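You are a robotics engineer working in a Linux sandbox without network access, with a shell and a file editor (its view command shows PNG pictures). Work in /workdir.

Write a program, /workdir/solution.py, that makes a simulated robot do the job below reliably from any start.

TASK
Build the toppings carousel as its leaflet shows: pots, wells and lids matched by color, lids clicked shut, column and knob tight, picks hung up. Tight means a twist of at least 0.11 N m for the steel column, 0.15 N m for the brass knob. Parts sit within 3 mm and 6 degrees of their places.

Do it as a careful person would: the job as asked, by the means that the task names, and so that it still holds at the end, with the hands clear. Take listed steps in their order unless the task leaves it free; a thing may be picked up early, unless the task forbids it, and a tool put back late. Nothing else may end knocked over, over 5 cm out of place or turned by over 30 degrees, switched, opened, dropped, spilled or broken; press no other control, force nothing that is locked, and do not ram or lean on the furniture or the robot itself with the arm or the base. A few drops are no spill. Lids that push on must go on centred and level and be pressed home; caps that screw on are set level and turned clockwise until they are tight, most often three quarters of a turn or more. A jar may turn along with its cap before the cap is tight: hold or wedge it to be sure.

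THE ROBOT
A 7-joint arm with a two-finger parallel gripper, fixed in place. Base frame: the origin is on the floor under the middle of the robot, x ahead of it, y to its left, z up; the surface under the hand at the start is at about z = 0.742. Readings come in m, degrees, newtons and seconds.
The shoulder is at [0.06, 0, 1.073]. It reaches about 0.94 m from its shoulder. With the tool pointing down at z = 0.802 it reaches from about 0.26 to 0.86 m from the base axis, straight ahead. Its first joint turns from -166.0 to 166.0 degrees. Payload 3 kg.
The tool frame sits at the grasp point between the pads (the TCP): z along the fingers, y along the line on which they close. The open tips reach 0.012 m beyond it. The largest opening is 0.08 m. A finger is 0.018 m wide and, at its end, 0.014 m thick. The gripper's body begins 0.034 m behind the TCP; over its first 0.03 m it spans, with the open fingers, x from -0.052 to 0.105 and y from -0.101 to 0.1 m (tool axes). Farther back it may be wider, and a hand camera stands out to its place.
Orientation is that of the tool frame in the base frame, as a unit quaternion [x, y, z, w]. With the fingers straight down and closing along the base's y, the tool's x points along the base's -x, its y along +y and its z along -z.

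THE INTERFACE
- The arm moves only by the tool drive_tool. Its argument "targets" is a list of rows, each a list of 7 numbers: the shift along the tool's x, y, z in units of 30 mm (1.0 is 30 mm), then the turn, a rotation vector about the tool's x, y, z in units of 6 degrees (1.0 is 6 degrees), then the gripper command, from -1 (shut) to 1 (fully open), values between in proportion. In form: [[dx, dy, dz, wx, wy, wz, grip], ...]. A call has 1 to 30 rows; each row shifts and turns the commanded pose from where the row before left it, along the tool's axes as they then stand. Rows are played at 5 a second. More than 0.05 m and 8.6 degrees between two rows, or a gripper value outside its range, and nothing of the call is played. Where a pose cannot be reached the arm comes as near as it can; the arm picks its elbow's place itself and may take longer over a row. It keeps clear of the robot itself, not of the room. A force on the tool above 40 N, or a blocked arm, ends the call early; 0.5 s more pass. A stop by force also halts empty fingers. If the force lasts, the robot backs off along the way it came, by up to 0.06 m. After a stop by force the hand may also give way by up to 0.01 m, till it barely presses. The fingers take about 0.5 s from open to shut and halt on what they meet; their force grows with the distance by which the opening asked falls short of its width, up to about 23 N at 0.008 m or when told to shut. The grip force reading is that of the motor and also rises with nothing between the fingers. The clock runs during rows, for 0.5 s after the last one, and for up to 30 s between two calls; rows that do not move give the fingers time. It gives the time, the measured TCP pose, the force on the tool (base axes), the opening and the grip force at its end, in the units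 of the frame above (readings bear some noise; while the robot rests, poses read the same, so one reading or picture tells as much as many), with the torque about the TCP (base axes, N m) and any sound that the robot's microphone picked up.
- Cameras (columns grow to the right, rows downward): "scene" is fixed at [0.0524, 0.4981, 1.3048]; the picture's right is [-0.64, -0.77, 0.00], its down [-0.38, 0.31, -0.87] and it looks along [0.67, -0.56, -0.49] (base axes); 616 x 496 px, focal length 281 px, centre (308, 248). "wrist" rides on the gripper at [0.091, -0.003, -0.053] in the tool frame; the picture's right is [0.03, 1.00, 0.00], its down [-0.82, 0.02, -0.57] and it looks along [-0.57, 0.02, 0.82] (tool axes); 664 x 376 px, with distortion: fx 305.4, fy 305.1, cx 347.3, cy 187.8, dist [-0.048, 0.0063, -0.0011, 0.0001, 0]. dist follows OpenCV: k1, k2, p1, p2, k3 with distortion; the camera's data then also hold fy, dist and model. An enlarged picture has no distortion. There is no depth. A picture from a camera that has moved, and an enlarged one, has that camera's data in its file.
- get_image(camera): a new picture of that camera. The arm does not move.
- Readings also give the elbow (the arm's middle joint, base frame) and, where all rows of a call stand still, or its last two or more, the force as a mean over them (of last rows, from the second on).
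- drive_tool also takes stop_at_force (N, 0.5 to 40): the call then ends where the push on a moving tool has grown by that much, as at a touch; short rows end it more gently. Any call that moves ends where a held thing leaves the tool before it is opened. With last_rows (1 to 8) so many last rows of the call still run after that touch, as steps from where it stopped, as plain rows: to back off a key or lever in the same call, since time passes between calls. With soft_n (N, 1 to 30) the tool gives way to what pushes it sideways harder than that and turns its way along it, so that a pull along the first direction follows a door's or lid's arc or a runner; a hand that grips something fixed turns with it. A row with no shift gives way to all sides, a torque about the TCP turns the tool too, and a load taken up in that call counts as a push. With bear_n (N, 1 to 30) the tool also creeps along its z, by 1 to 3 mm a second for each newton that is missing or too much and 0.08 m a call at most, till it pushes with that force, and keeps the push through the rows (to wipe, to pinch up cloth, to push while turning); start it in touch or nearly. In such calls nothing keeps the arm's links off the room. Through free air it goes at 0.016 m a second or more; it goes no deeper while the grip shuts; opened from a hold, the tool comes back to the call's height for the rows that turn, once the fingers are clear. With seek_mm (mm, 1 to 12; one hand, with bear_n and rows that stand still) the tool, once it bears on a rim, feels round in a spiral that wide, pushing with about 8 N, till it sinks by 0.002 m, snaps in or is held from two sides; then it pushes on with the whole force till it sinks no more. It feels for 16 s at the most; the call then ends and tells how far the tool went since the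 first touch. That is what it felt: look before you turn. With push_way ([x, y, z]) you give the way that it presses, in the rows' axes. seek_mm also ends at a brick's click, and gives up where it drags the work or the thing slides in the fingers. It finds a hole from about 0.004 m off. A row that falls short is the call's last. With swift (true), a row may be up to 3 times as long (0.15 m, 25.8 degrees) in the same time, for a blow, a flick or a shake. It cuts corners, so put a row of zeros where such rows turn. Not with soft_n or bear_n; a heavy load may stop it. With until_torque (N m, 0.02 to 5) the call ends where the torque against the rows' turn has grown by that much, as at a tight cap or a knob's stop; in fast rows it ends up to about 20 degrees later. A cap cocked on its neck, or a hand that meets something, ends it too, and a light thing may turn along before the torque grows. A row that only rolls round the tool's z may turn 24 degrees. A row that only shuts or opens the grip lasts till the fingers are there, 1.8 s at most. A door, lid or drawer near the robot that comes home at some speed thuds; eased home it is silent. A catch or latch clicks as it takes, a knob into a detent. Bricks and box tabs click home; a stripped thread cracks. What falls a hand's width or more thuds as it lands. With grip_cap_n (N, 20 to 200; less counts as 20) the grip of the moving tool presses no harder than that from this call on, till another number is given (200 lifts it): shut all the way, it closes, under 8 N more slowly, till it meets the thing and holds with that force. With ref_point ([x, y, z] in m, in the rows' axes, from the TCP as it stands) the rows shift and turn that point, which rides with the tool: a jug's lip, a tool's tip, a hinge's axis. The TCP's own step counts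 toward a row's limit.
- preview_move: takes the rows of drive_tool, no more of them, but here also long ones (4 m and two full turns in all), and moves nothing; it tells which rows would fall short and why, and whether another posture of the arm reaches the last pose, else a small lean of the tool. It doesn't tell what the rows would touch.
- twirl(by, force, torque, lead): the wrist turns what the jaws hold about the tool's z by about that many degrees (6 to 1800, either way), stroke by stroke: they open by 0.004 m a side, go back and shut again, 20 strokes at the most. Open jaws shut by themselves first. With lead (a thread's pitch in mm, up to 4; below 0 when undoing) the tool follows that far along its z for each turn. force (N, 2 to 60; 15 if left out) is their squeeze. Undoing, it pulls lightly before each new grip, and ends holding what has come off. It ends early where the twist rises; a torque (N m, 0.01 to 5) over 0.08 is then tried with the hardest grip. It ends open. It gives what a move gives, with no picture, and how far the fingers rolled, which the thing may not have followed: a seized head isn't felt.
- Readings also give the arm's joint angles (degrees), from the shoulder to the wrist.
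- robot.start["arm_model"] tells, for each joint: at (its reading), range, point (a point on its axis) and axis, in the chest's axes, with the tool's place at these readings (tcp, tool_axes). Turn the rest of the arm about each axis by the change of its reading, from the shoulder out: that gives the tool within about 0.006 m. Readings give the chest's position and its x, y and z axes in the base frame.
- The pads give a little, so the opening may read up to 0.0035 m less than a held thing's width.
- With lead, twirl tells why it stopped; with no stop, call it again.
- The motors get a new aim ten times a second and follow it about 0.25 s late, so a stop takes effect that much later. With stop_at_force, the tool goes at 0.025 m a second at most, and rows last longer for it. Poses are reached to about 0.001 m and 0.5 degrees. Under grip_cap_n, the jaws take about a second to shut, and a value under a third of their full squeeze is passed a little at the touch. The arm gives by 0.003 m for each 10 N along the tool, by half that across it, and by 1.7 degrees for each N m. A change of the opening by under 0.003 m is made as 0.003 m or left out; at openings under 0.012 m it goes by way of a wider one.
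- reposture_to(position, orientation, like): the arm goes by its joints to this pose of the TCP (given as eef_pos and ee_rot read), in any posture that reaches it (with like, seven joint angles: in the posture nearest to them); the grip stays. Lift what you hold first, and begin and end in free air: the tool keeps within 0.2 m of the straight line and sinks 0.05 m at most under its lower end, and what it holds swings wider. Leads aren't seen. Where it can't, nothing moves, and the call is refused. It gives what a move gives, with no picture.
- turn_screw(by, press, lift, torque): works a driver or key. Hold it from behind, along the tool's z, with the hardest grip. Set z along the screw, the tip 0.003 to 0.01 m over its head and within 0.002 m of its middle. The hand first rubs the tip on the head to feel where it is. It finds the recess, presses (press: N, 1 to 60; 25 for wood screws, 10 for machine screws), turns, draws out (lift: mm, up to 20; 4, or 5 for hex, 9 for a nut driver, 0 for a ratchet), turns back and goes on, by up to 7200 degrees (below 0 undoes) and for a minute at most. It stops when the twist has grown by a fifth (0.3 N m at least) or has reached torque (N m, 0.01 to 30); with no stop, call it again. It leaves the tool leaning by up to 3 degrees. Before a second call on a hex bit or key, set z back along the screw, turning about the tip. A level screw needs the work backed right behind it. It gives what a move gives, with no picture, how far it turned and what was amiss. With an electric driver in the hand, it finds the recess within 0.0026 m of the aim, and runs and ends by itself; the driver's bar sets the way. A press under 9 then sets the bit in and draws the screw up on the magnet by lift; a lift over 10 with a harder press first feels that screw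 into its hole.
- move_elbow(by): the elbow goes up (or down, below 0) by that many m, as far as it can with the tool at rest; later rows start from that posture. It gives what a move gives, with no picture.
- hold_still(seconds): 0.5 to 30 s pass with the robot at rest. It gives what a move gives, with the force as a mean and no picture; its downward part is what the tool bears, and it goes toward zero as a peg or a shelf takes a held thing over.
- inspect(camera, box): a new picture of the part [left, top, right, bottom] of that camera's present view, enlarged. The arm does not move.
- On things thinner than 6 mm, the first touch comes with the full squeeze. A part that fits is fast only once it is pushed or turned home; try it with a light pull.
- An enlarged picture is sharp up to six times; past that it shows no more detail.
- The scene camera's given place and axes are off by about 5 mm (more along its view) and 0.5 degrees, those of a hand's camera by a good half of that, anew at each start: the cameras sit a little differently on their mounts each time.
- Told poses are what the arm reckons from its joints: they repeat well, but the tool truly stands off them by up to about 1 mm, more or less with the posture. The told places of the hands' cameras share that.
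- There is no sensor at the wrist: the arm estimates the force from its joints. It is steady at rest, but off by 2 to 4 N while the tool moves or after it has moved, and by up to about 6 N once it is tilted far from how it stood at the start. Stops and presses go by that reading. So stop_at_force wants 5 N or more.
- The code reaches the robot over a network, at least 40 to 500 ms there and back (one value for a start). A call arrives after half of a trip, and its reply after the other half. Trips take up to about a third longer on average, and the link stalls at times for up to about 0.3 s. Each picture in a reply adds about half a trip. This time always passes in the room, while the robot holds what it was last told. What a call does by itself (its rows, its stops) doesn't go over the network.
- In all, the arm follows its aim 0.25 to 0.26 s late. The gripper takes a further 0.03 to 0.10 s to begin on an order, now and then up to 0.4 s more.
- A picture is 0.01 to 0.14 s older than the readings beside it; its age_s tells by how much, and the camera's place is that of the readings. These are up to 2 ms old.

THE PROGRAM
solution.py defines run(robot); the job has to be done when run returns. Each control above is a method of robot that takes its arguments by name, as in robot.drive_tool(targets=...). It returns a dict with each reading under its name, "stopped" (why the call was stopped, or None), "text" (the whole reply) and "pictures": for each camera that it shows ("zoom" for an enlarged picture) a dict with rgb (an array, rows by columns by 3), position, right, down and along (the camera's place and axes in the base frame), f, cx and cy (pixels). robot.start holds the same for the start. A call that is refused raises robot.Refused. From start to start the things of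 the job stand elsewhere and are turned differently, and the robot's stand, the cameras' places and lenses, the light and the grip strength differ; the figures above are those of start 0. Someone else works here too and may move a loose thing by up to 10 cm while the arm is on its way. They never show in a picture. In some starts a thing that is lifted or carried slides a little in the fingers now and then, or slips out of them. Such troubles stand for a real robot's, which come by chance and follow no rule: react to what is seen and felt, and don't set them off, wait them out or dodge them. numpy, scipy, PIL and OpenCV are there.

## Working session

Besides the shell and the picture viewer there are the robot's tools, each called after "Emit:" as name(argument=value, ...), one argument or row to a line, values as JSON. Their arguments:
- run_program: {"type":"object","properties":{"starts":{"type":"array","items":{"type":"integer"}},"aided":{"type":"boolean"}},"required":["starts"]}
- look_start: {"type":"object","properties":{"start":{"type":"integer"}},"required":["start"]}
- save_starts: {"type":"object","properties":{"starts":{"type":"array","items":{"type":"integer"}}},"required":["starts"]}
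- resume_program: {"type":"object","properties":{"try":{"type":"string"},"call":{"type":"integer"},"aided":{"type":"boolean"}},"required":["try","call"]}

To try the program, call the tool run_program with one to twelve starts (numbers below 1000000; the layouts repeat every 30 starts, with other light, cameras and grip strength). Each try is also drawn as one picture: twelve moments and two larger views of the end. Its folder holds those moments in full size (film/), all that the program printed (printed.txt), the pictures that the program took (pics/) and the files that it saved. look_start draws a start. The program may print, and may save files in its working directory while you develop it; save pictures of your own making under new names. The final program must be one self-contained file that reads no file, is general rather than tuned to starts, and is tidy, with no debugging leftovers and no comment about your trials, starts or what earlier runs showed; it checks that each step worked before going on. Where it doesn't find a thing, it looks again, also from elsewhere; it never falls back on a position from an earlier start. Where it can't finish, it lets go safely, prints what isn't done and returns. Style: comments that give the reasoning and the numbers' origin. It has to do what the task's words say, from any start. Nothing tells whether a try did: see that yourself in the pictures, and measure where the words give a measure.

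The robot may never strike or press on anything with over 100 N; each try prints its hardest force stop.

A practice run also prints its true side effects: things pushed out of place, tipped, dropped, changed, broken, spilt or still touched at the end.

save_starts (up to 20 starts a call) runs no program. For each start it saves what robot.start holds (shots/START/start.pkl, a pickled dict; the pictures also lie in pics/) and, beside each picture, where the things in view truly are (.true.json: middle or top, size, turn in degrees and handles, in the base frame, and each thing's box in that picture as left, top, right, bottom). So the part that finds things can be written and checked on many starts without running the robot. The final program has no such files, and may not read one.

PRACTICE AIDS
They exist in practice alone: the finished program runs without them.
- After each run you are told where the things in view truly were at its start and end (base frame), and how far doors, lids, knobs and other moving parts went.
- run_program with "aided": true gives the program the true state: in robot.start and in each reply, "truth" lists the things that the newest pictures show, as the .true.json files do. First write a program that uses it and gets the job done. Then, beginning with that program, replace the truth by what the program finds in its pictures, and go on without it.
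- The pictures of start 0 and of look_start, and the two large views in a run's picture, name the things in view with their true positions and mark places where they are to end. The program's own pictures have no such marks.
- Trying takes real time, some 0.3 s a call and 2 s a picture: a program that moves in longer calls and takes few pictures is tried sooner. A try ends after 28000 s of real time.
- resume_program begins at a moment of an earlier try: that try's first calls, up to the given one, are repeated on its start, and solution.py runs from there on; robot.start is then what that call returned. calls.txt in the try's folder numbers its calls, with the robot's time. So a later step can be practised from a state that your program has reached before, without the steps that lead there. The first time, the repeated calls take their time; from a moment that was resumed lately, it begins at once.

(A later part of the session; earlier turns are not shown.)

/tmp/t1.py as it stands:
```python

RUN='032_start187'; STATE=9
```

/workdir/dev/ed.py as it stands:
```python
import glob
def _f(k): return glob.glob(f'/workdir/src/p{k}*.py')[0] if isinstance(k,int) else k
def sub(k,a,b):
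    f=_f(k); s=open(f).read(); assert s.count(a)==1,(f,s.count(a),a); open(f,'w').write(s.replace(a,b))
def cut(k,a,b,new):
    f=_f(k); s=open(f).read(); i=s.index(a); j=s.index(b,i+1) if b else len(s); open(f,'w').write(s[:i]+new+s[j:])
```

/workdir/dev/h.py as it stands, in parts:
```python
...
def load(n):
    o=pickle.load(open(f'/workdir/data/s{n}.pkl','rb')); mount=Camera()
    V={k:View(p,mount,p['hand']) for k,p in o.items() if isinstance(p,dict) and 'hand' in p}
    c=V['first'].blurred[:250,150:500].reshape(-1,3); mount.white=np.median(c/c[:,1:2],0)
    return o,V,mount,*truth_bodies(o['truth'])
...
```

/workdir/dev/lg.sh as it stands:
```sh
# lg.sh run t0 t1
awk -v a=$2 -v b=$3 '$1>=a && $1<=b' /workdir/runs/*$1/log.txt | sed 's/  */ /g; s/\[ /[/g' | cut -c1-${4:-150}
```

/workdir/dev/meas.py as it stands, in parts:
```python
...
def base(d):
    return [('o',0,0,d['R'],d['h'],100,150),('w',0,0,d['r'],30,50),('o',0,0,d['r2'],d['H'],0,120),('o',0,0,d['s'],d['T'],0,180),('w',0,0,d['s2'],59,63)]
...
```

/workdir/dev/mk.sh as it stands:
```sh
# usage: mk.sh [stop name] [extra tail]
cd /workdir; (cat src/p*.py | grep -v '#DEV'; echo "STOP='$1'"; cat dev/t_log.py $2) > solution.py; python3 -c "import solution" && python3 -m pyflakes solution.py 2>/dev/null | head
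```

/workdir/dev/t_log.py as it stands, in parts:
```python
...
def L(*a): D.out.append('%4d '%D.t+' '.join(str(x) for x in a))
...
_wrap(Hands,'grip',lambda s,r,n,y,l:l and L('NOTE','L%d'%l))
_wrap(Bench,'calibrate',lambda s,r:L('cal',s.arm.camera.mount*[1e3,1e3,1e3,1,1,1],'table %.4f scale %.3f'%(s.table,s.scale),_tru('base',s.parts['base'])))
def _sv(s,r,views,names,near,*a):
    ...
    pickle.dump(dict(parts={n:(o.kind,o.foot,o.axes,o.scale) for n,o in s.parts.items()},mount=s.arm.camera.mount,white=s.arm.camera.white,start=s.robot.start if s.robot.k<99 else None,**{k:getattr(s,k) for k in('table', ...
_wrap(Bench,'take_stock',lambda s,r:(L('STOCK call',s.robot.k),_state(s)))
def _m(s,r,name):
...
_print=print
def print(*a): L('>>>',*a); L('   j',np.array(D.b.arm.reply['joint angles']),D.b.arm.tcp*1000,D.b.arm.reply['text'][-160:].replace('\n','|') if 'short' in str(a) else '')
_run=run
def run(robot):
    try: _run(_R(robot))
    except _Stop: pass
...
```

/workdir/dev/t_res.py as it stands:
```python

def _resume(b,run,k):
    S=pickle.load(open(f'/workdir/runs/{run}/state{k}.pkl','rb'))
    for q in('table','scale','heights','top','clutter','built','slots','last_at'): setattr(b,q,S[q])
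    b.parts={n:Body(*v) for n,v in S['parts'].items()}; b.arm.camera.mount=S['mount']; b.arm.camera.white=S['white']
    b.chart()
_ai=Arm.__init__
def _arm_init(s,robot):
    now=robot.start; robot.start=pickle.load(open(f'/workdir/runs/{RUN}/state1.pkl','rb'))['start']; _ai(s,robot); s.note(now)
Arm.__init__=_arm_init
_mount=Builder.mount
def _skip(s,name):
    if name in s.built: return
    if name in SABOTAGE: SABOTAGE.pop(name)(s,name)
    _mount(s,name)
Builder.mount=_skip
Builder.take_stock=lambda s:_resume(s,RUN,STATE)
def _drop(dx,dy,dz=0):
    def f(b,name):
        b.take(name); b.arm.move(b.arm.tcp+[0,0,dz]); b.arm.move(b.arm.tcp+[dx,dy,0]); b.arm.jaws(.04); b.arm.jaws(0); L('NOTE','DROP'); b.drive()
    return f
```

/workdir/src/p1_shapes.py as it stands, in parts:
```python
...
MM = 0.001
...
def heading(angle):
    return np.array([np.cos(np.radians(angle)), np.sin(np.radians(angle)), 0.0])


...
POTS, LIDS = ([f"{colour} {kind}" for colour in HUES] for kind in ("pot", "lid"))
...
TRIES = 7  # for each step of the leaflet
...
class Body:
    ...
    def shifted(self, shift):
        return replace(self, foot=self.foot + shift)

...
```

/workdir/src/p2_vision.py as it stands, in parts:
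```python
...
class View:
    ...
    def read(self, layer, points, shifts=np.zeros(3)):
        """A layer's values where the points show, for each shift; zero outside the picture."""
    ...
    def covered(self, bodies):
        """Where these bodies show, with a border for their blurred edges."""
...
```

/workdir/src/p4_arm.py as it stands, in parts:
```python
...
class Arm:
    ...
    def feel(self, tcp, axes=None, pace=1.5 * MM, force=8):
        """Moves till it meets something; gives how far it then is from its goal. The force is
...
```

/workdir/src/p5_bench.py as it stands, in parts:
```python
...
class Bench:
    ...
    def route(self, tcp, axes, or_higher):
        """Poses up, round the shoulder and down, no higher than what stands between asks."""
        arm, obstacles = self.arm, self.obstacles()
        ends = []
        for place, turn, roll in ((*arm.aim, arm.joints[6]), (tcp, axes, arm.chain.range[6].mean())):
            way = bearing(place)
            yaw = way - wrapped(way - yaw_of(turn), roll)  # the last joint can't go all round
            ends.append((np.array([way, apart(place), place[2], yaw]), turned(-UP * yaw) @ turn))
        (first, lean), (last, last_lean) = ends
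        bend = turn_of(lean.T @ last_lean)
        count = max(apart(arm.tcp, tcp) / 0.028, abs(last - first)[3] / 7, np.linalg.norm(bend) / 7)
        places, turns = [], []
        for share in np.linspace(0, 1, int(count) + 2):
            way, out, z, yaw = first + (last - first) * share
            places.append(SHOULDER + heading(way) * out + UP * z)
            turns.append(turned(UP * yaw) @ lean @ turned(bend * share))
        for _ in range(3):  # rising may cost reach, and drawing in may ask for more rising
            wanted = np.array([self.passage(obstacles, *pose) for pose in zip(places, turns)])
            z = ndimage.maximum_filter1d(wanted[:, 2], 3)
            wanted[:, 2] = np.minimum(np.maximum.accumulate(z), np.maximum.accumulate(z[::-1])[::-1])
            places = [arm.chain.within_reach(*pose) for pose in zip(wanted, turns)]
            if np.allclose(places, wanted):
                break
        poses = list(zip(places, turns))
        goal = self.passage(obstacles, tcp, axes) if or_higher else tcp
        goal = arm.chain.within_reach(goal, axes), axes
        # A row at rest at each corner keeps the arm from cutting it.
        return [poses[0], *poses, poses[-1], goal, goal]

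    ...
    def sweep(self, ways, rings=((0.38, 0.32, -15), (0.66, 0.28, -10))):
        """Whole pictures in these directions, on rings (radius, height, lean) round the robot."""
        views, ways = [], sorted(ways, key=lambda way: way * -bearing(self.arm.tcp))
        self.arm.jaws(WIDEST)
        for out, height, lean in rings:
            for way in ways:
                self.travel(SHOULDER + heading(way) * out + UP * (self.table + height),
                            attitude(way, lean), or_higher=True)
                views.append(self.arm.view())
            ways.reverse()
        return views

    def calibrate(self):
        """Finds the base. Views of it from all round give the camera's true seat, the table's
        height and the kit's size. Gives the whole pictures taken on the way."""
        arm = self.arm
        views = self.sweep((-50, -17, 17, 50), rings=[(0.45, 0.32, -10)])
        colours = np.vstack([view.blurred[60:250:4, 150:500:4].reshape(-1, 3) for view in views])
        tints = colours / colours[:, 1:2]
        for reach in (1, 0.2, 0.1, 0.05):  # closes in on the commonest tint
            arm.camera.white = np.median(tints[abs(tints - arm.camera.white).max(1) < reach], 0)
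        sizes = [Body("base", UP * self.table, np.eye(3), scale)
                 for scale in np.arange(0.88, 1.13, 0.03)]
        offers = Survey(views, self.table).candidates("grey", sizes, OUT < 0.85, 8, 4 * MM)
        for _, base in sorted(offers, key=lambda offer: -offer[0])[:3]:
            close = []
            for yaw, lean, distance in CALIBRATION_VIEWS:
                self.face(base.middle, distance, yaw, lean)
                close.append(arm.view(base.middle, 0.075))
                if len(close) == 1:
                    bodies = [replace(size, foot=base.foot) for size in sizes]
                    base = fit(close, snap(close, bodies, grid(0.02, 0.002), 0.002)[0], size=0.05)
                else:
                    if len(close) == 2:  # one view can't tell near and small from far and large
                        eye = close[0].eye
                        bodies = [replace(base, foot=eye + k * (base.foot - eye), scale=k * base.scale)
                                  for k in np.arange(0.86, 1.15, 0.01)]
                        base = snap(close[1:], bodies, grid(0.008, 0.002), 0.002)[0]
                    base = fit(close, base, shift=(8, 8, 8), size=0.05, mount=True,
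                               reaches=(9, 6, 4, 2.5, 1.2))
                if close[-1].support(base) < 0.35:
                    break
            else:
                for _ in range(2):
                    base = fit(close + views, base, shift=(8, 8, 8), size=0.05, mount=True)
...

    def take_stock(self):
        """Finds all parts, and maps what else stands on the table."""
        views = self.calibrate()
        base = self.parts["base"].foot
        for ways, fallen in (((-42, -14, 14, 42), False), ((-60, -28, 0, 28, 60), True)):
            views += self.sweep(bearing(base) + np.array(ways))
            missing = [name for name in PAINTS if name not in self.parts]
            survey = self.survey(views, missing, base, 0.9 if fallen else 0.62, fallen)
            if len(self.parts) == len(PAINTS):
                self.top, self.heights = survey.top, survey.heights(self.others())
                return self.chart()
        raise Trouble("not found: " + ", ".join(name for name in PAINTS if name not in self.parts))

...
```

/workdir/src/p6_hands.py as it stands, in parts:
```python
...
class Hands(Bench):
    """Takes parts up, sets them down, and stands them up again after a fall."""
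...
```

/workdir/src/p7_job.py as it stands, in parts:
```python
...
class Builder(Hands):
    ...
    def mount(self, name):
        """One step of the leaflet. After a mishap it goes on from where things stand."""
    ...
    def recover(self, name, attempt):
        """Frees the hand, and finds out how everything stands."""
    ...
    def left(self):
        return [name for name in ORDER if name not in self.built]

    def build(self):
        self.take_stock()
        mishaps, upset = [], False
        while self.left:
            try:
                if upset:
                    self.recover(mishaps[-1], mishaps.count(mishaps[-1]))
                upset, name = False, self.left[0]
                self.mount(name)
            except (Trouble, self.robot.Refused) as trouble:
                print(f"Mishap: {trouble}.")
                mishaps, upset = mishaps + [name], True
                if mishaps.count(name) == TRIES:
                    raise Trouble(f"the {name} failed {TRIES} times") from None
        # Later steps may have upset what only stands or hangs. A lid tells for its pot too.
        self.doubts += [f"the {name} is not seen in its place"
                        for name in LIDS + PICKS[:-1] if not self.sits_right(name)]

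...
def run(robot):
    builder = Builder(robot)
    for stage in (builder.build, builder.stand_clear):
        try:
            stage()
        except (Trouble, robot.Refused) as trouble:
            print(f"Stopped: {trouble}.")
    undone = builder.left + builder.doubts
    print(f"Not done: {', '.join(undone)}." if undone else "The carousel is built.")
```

```bash
cd /workdir && bash dev/lg.sh 036_start187 0 1300 200 | grep -v "grasp\|way \| j \[\|turntable\|touch" | head -30
cat > dev/t_off.py <<'E'

_rng=np.random.default_rng(); _tk=Hands.take; _once=set()
def _take(s,name):
    _tk(s,name)
    if name in LIDS and name not in _once:
        _once.add(name); d=heading(_rng.choice([0,180])+_rng.normal()*25)*_rng.uniform(1.8,3.2)*MM; d-=s.load.axis*(d@s.load.axis)
        s.load=s.load.shifted(d); L('NOTE','OFF%s'%(d[:2]*1000))
Hands.take=_take
E
echo "SABOTAGE={}" > /tmp/t4.py; bash dev/mk.sh "purple lid" "/tmp/t1.py dev/t_res.py /tmp/t4.py dev/t_off.py"
```

```text
 0 >>> Mishap: did not click.
 790 sight yellow lid #4 NONE sup 0.27 moved [0. 0.] d260 err[-3. 1.8 -3.2] tilt 13/0.0 yaw 26.0
 796 sight yellow lid #6 NONE sup 0.31 moved [0. 0.] d260 err[1.4 2.5 -3.2] tilt 13/0.0 yaw 26.0
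 816 SURVEY yellow lid not found true ([0.607, 0.164, 0.824], 13) #7 #8 #9 #10
 850 sight yellow lid #11 sup 0.93 moved [2.4 -0.3] d138 err[-2. -1.1 1. ] tilt 13/12.7 yaw 26.0
 855 sight yellow lid #12 sup 0.94 moved [-0.4 -0.6] d116 err[-1.7 -0.5 1. ] tilt 13/12.7 yaw 26.0
 859 NOTE L15
 860 take yellow lid #13 sup 0.88 [-0.4 -0.3 15.5] ax -2.2 sc 1.001
 864 sight yellow pot #14 sup 0.97 moved [1. 0.9] d159 err[-2.5 -1. 1.4] tilt 0/0.0 yaw -45.0
 864 load yellow lid #15 sup 0.89 [-0.4 -0.3 15.5] ax -2.2 err[-2.4 -1. 1.8] tilt 1/0.1 yaw 45.0
 868 load yellow lid #16 sup 0.92 [-0.4 -0.3 15.5] ax -2.2 err[-1.8 -0.6 1.9] tilt 1/0.1 yaw 45.0
 871 load yellow lid #17 sup 0.63 [-0.4 -0.3 15.5] ax -2.2 err[-2.3 -0. 1.7] tilt 1/0.1 yaw 45.0
 876 missing 0.6 off [-1.4 -0.3]
 890 c55 [606.6 165.9 837.7] w0.0 F [-0.1 -0.1 10.7] 
 891 c56 [606.7 166.3 837.1] w0.0 F [0. 1.3 13.1] snap 
 895 sight yellow lid #19 sup 0.98 moved [0.3 0.6] d261 err[-0.6 -1.3 1.8] tilt 0/0.0 yaw 45.0
```

Emit:
resume_program(
  try="032_start187",
  call=301,
  aided=true,
)

```text
start 187: the program ran to its end; ended at 1100 s after 409 calls; force stops 0; side effects: none; picture: runs/037_start187/film.png
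truly, at the start (base frame, m): carousel base middle [0.568, 0.118, 0.773], turned 6.0 degrees; brass ring middle [0.336, -0.003, 0.745], turned 87.0 degrees; bamboo turntable middle [0.696, 0.43, 0.755], turned -53.0 degrees; pick hanger middle [0.413, 0.086, 0.747], turned 175.0 degrees; red topping pot middle [0.465, 0.472, 0.763], turned 144.0 degrees; blue topping pot middle [0.518, 0.443, 0.763], turned 153.0 degrees; green topping pot middle [0.344, 0.312, 0.763], turned -150.0 degrees; yellow topping pot middle [0.562, 0.288, 0.763], turned -72.0 degrees; purple topping pot middle [0.428, 0.286, 0.763], turned -99.0 degrees; fruit pick middle [0.729, 0.002, 0.786], turned -145.0 degrees; fruit pick middle [0.743, -0.039, 0.786], turned -13.0 degrees; fruit pick middle [0.757, -0.08, 0.786], turned -137.0 degrees; steel column middle [0.713, 0.093, 0.793], turned 123.0 degrees; brass knob middle [0.711, 0.252, 0.751], turned 134.0 degrees; red pot lid middle [0.632, -0.078, 0.745], turned 64.0 degrees; blue pot lid middle [0.762, -0.177, 0.745], turned 112.0 degrees
truly, at the end (base frame, m): bamboo turntable middle [0.57, 0.118, 0.782], turned -70.0 degrees; pick hanger middle [0.413, 0.086, 0.747], turned 175.0 degrees; red topping pot middle [0.516, 0.099, 0.796], turned 118.0 degrees; blue topping pot middle [0.572, 0.061, 0.796], turned -79.0 degrees; green topping pot middle [0.625, 0.104, 0.796], turned -62.0 degrees; yellow topping pot middle [0.603, 0.167, 0.796], turned -39.0 degrees; purple topping pot middle [0.534, 0.163, 0.796], turned 40.0 degrees; fruit pick middle [0.729, 0.002, 0.786], turned -145.0 degrees; fruit pick middle [0.743, -0.039, 0.786], turned -13.0 degrees; steel column middle [0.57, 0.119, 0.852], turned 111.0 degrees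; brass knob middle [0.711, 0.252, 0.751], turned 134.0 degrees; red pot lid middle [0.516, 0.099, 0.819], turned 76.0 degrees; blue pot lid middle [0.572, 0.061, 0.819], turned 116.0 degrees; green pot lid middle [0.625, 0.104, 0.819], turned 22.0 degrees; yellow pot lid middle [0.603, 0.167, 0.819], turned 47.0 degrees; purple pot lid middle [0.534, 0.163, 0.819], turned -127.0 degrees
1098   sight purple lid #91  sup 0.98 moved [-1.3 -1. ] d260
```

```bash
cd /workdir && bash dev/lg.sh 037_start187 0 1300 200 | grep  "SURV\|OFF\|DONE\|>>>\|missing\|SLID" | head -70
```

```text
 576 NOTE OFF[2.3 0.4]
 592 missing -0.3 off [0.2 0.2]
 613 DONE red lid call 39 j [-6 -16 12 152 5 43 -52]
 627 NOTE OFF[-1.6 -0.6]
 646 missing -1.5 off [0.5 -0.2]
 667 DONE blue lid call 76 j [-6 -6 6 142 1 44 -54]
 683 NOTE OFF[-2.1 -0.8]
 703 missing 3.0 off [-0.1 -0.7]
 703 load green lid #26 SLID 5.9 sup 0.89 [-2. -0.4 15.5] ax -0.8 err[0.7 -0.9 0.6] tilt 14/14.2 yaw -18.0
 711 missing 6.5 off [1. 0.]
 720 missing 6.5 off [1.1 -0.7]
 729 missing 6.7 off [1.7 -1. ]
 738 missing 6.0 off [-0.2 -0.9]
 748 missing 6.1 off [1.7 -1.3]
 756 missing 5.9 off [0.9 -2.6]
 763 missing 2.2 off [1.5 0.8]
 763 load green lid #33 SLID 5.6 sup 0.96 [-2.8 -0.4 14.8] ax 11.8 err[0.5 -0.9 0.5] tilt 12/12.7 yaw -18.0
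 766 >>> Mishap: stopped in row 2: the force on the tool changed by as much as was asked; the commanded pose now lies on the row's line, as far along as the tool got.
 825 missing -2.5 off [-0.4 -0.7]
 831 DONE green lid call 209 j [-1 15 5 113 -1 51 -115]
 846 NOTE OFF[2.2 0.9]
 859 load yellow lid #54 SLID 13.0 sup 0.49 [6.1 0.6 27.4] ax -15.4 
 860 load yellow lid #55 SLID 13.5 sup 0.76 [2.3 0.3 14.5] ax -15.5 
 867 missing 0.2 off [-0.5 -0.3]
 883 DONE yellow lid call 247 j [-3 23 21 103 -10 55 -165]
 901 NOTE OFF[-2. 1.1]
 921 missing 2.4 off [0.1 0.6]
 921 load purple lid #65 SLID 10.0 sup 0.60 [-5.1 0.5 17.1] ax 6.9 
 930 missing 13.0 off [0.5 -0.6]
 936 missing 15.8 off [1.9 0.3]
 943 missing 15.7 off [3.5 -0.1]
 954 missing 4.5 off [-1.2 -0.3]
 961 missing 4.5 off [-1.6 -0.7]
 969 missing 10.3 off [1.4 -0.2]
 978 missing 3.4 off [-1.5 0.1]
 978 load purple lid #72 SLID 2.8 sup 0.58 [-5.3 0.1 19.7] ax 6.9 
1002 >>> Mishap: the purple lid did not click.
1039 SURVEY purple lid [422. 148.9 745.9] tilt 0 true None #79 #80 #81 #82
1077 missing -1.0 off [0. 0.3]
1098 DONE purple lid call 409 j [33 -10 -9 145 -2 44 38]
```

```bash
cd /workdir && python3 - <<'E'
exec(open('/workdir/dev/ed.py').read())
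sub(5,'''    def calibrate(self):
        """Finds the base. Views of it from all round give the camera's true seat, the table's
        height and the kit's size. Gives the whole pictures taken on the way."""
        arm = self.arm
        views = self.sweep((-50, -17, 17, 50), rings=[(0.45, 0.32, -10)])
''','''    def calibrate(self, views):
        """Finds the base in whole pictures. Views of it from all round then give the camera's
        true seat, the table's height and the kit's size."""
        arm = self.arm
''')
sub(5,'''            close = []
            for yaw''','''            close, arm.camera.mount = [], np.zeros(6)
            for yaw''')
sub(5,'''                return views
            arm.camera.mount = np.zeros(6)
''','''                return
''')
sub(5,'''                        eye = close[0].eye
                        bodies = [replace(base, foot=eye + k * (base.foot - eye), scale=k * base.scale)
''','''                        eye, ray = close[0].eye, base.foot - close[0].eye
                        bodies = [replace(base, foot=eye + k * ray, scale=k * base.scale)
''')
sub(5,'''    def take_stock(self):
        """Finds all parts, and maps what else stands on the table."""
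        views = self.calibrate()
''','''    def take_stock(self, out):
        """Finds all parts, looking first from that far out, and maps what else is on the table."""
        self.parts = {}
        views = self.sweep((-50, -17, 17, 50), rings=[(out, 0.32, -10)])
        self.calibrate(views)
''')
sub(7,'''        self.take_stock()
        mishaps, upset = [], False
        while self.left:
            try:
                if upset:
                    self.recover(mishaps[-1], mishaps.count(mishaps[-1]))
                upset, name = False, self.left[0]
                self.mount(name)
            except (Trouble, self.robot.Refused) as trouble:
                print(f"Mishap: {trouble}.")
                mishaps, upset = mishaps + [name], True
                if mishaps.count(name) == TRIES:
''','''        """Takes the leaflet's steps in their order, each anew until it has worked."""
        mishaps, upset, name = Counter(), False, "search"
        while self.left:
            try:
                if name == "search":
                    self.take_stock(out=(0.45, 0.36, 0.6)[mishaps[name] % 3])
                elif upset:
                    self.recover(name, mishaps[name])
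                upset, name = False, self.left[0]
                self.mount(name)
            except (Trouble, self.robot.Refused) as trouble:
                print(f"Mishap: {trouble}.")
                upset = True
                mishaps[name] += 1
                if mishaps[name] == TRIES:
''')
sub(7,'''        except (Trouble, robot.Refused) as trouble:
            print(f"Stopped''','''        except Exception as trouble:  # whatever ends the work, the hand still has to let go
            print(f"Stopped''')
sub('/workdir/dev/t_log.py',"'calibrate',lambda s,r:","'calibrate',lambda s,r,*a:")
sub('/workdir/dev/t_log.py',"'take_stock',lambda s,r:","'take_stock',lambda s,r,**k:")
sub('/workdir/dev/t_res.py',"lambda s:_resume","lambda s,**k:_resume")
E
grep -n '.\{101,\}' src/p*.py
```

```text
src/p3_table.py:137:        strange = [~(view.covered(bodies) | bare) for view, bare in zip(self.views, self.bare_masks)]
src/p4_arm.py:172:            q = ((point - self.tcp) @ self.axes - self.lens_at) @ self.lens_axes - self.camera.mount[:3]
src/p5_bench.py:84:        for place, turn, roll in ((*arm.aim, arm.joints[6]), (tcp, axes, arm.chain.range[6].mean())):
src/p5_bench.py:99:            wanted[:, 2] = np.minimum(np.maximum.accumulate(z), np.maximum.accumulate(z[::-1])[::-1])
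src/p7_job.py:321:            if arm.feel(goal, pace=5 * MM, force=10) > 0.01 and self.load and "force" in arm.stopped:
```

```bash
cd /workdir && python3 - <<'E'
exec(open('/workdir/dev/ed.py').read())
sub(3,'''        strange = [~(view.covered(bodies) | bare) for view, bare in zip(self.views, self.bare_masks)]''','''        strange = [~(view.covered(bodies) | bare)
                   for view, bare in zip(self.views, self.bare_masks)]''')
sub(4,'''            q = ((point - self.tcp) @ self.axes - self.lens_at) @ self.lens_axes - self.camera.mount[:3]''','''            q = ((point - self.tcp) @ self.axes - self.lens_at) @ self.lens_axes
            q -= self.camera.mount[:3]''')
sub(5,'''        ends = []
        for place, turn, roll in ((*arm.aim, arm.joints[6]), (tcp, axes, arm.chain.range[6].mean())):''','''        ends, midway = [], arm.chain.range[6].mean()
        for place, turn, roll in ((*arm.aim, arm.joints[6]), (tcp, axes, midway)):''')
sub(5,'''            wanted[:, 2] = np.minimum(np.maximum.accumulate(z), np.maximum.accumulate(z[::-1])[::-1])''','''            wanted[:, 2] = np.minimum(np.maximum.accumulate(z),  # one hump, with no dips in it
                                      np.maximum.accumulate(z[::-1])[::-1])''')
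sub(7,'''            if arm.feel(goal, pace=5 * MM, force=10) > 0.01 and self.load and "force" in arm.stopped:''','''            stuck = arm.feel(goal, pace=5 * MM, force=10) > 0.01 and "force" in arm.stopped
            if stuck and self.load:''')
sub('/workdir/dev/t_log.py',"def print(*a): L('>>>',*a);","def print(*a):\n    import sys; e=sys.exc_info()[1]\n    if e and not isinstance(e,(Trouble,_Stop)): L('NOTE','EXC',traceback.format_exc()[-500:])\n    L('>>>',*a);")
E
cat src/p*.py | grep -v '#DEV' > /tmp/final.py; python3 -m pyflakes /tmp/final.py; python3 -m pycodestyle --max-line-length=100 /tmp/final.py 2>&1 | head; wc /tmp/final.py; bash dev/mk.sh
```

```text
python3.13: No module named pycodestyle
 1958 12014 98464 /tmp/final.py
python3.13: No module named pyflakes
```

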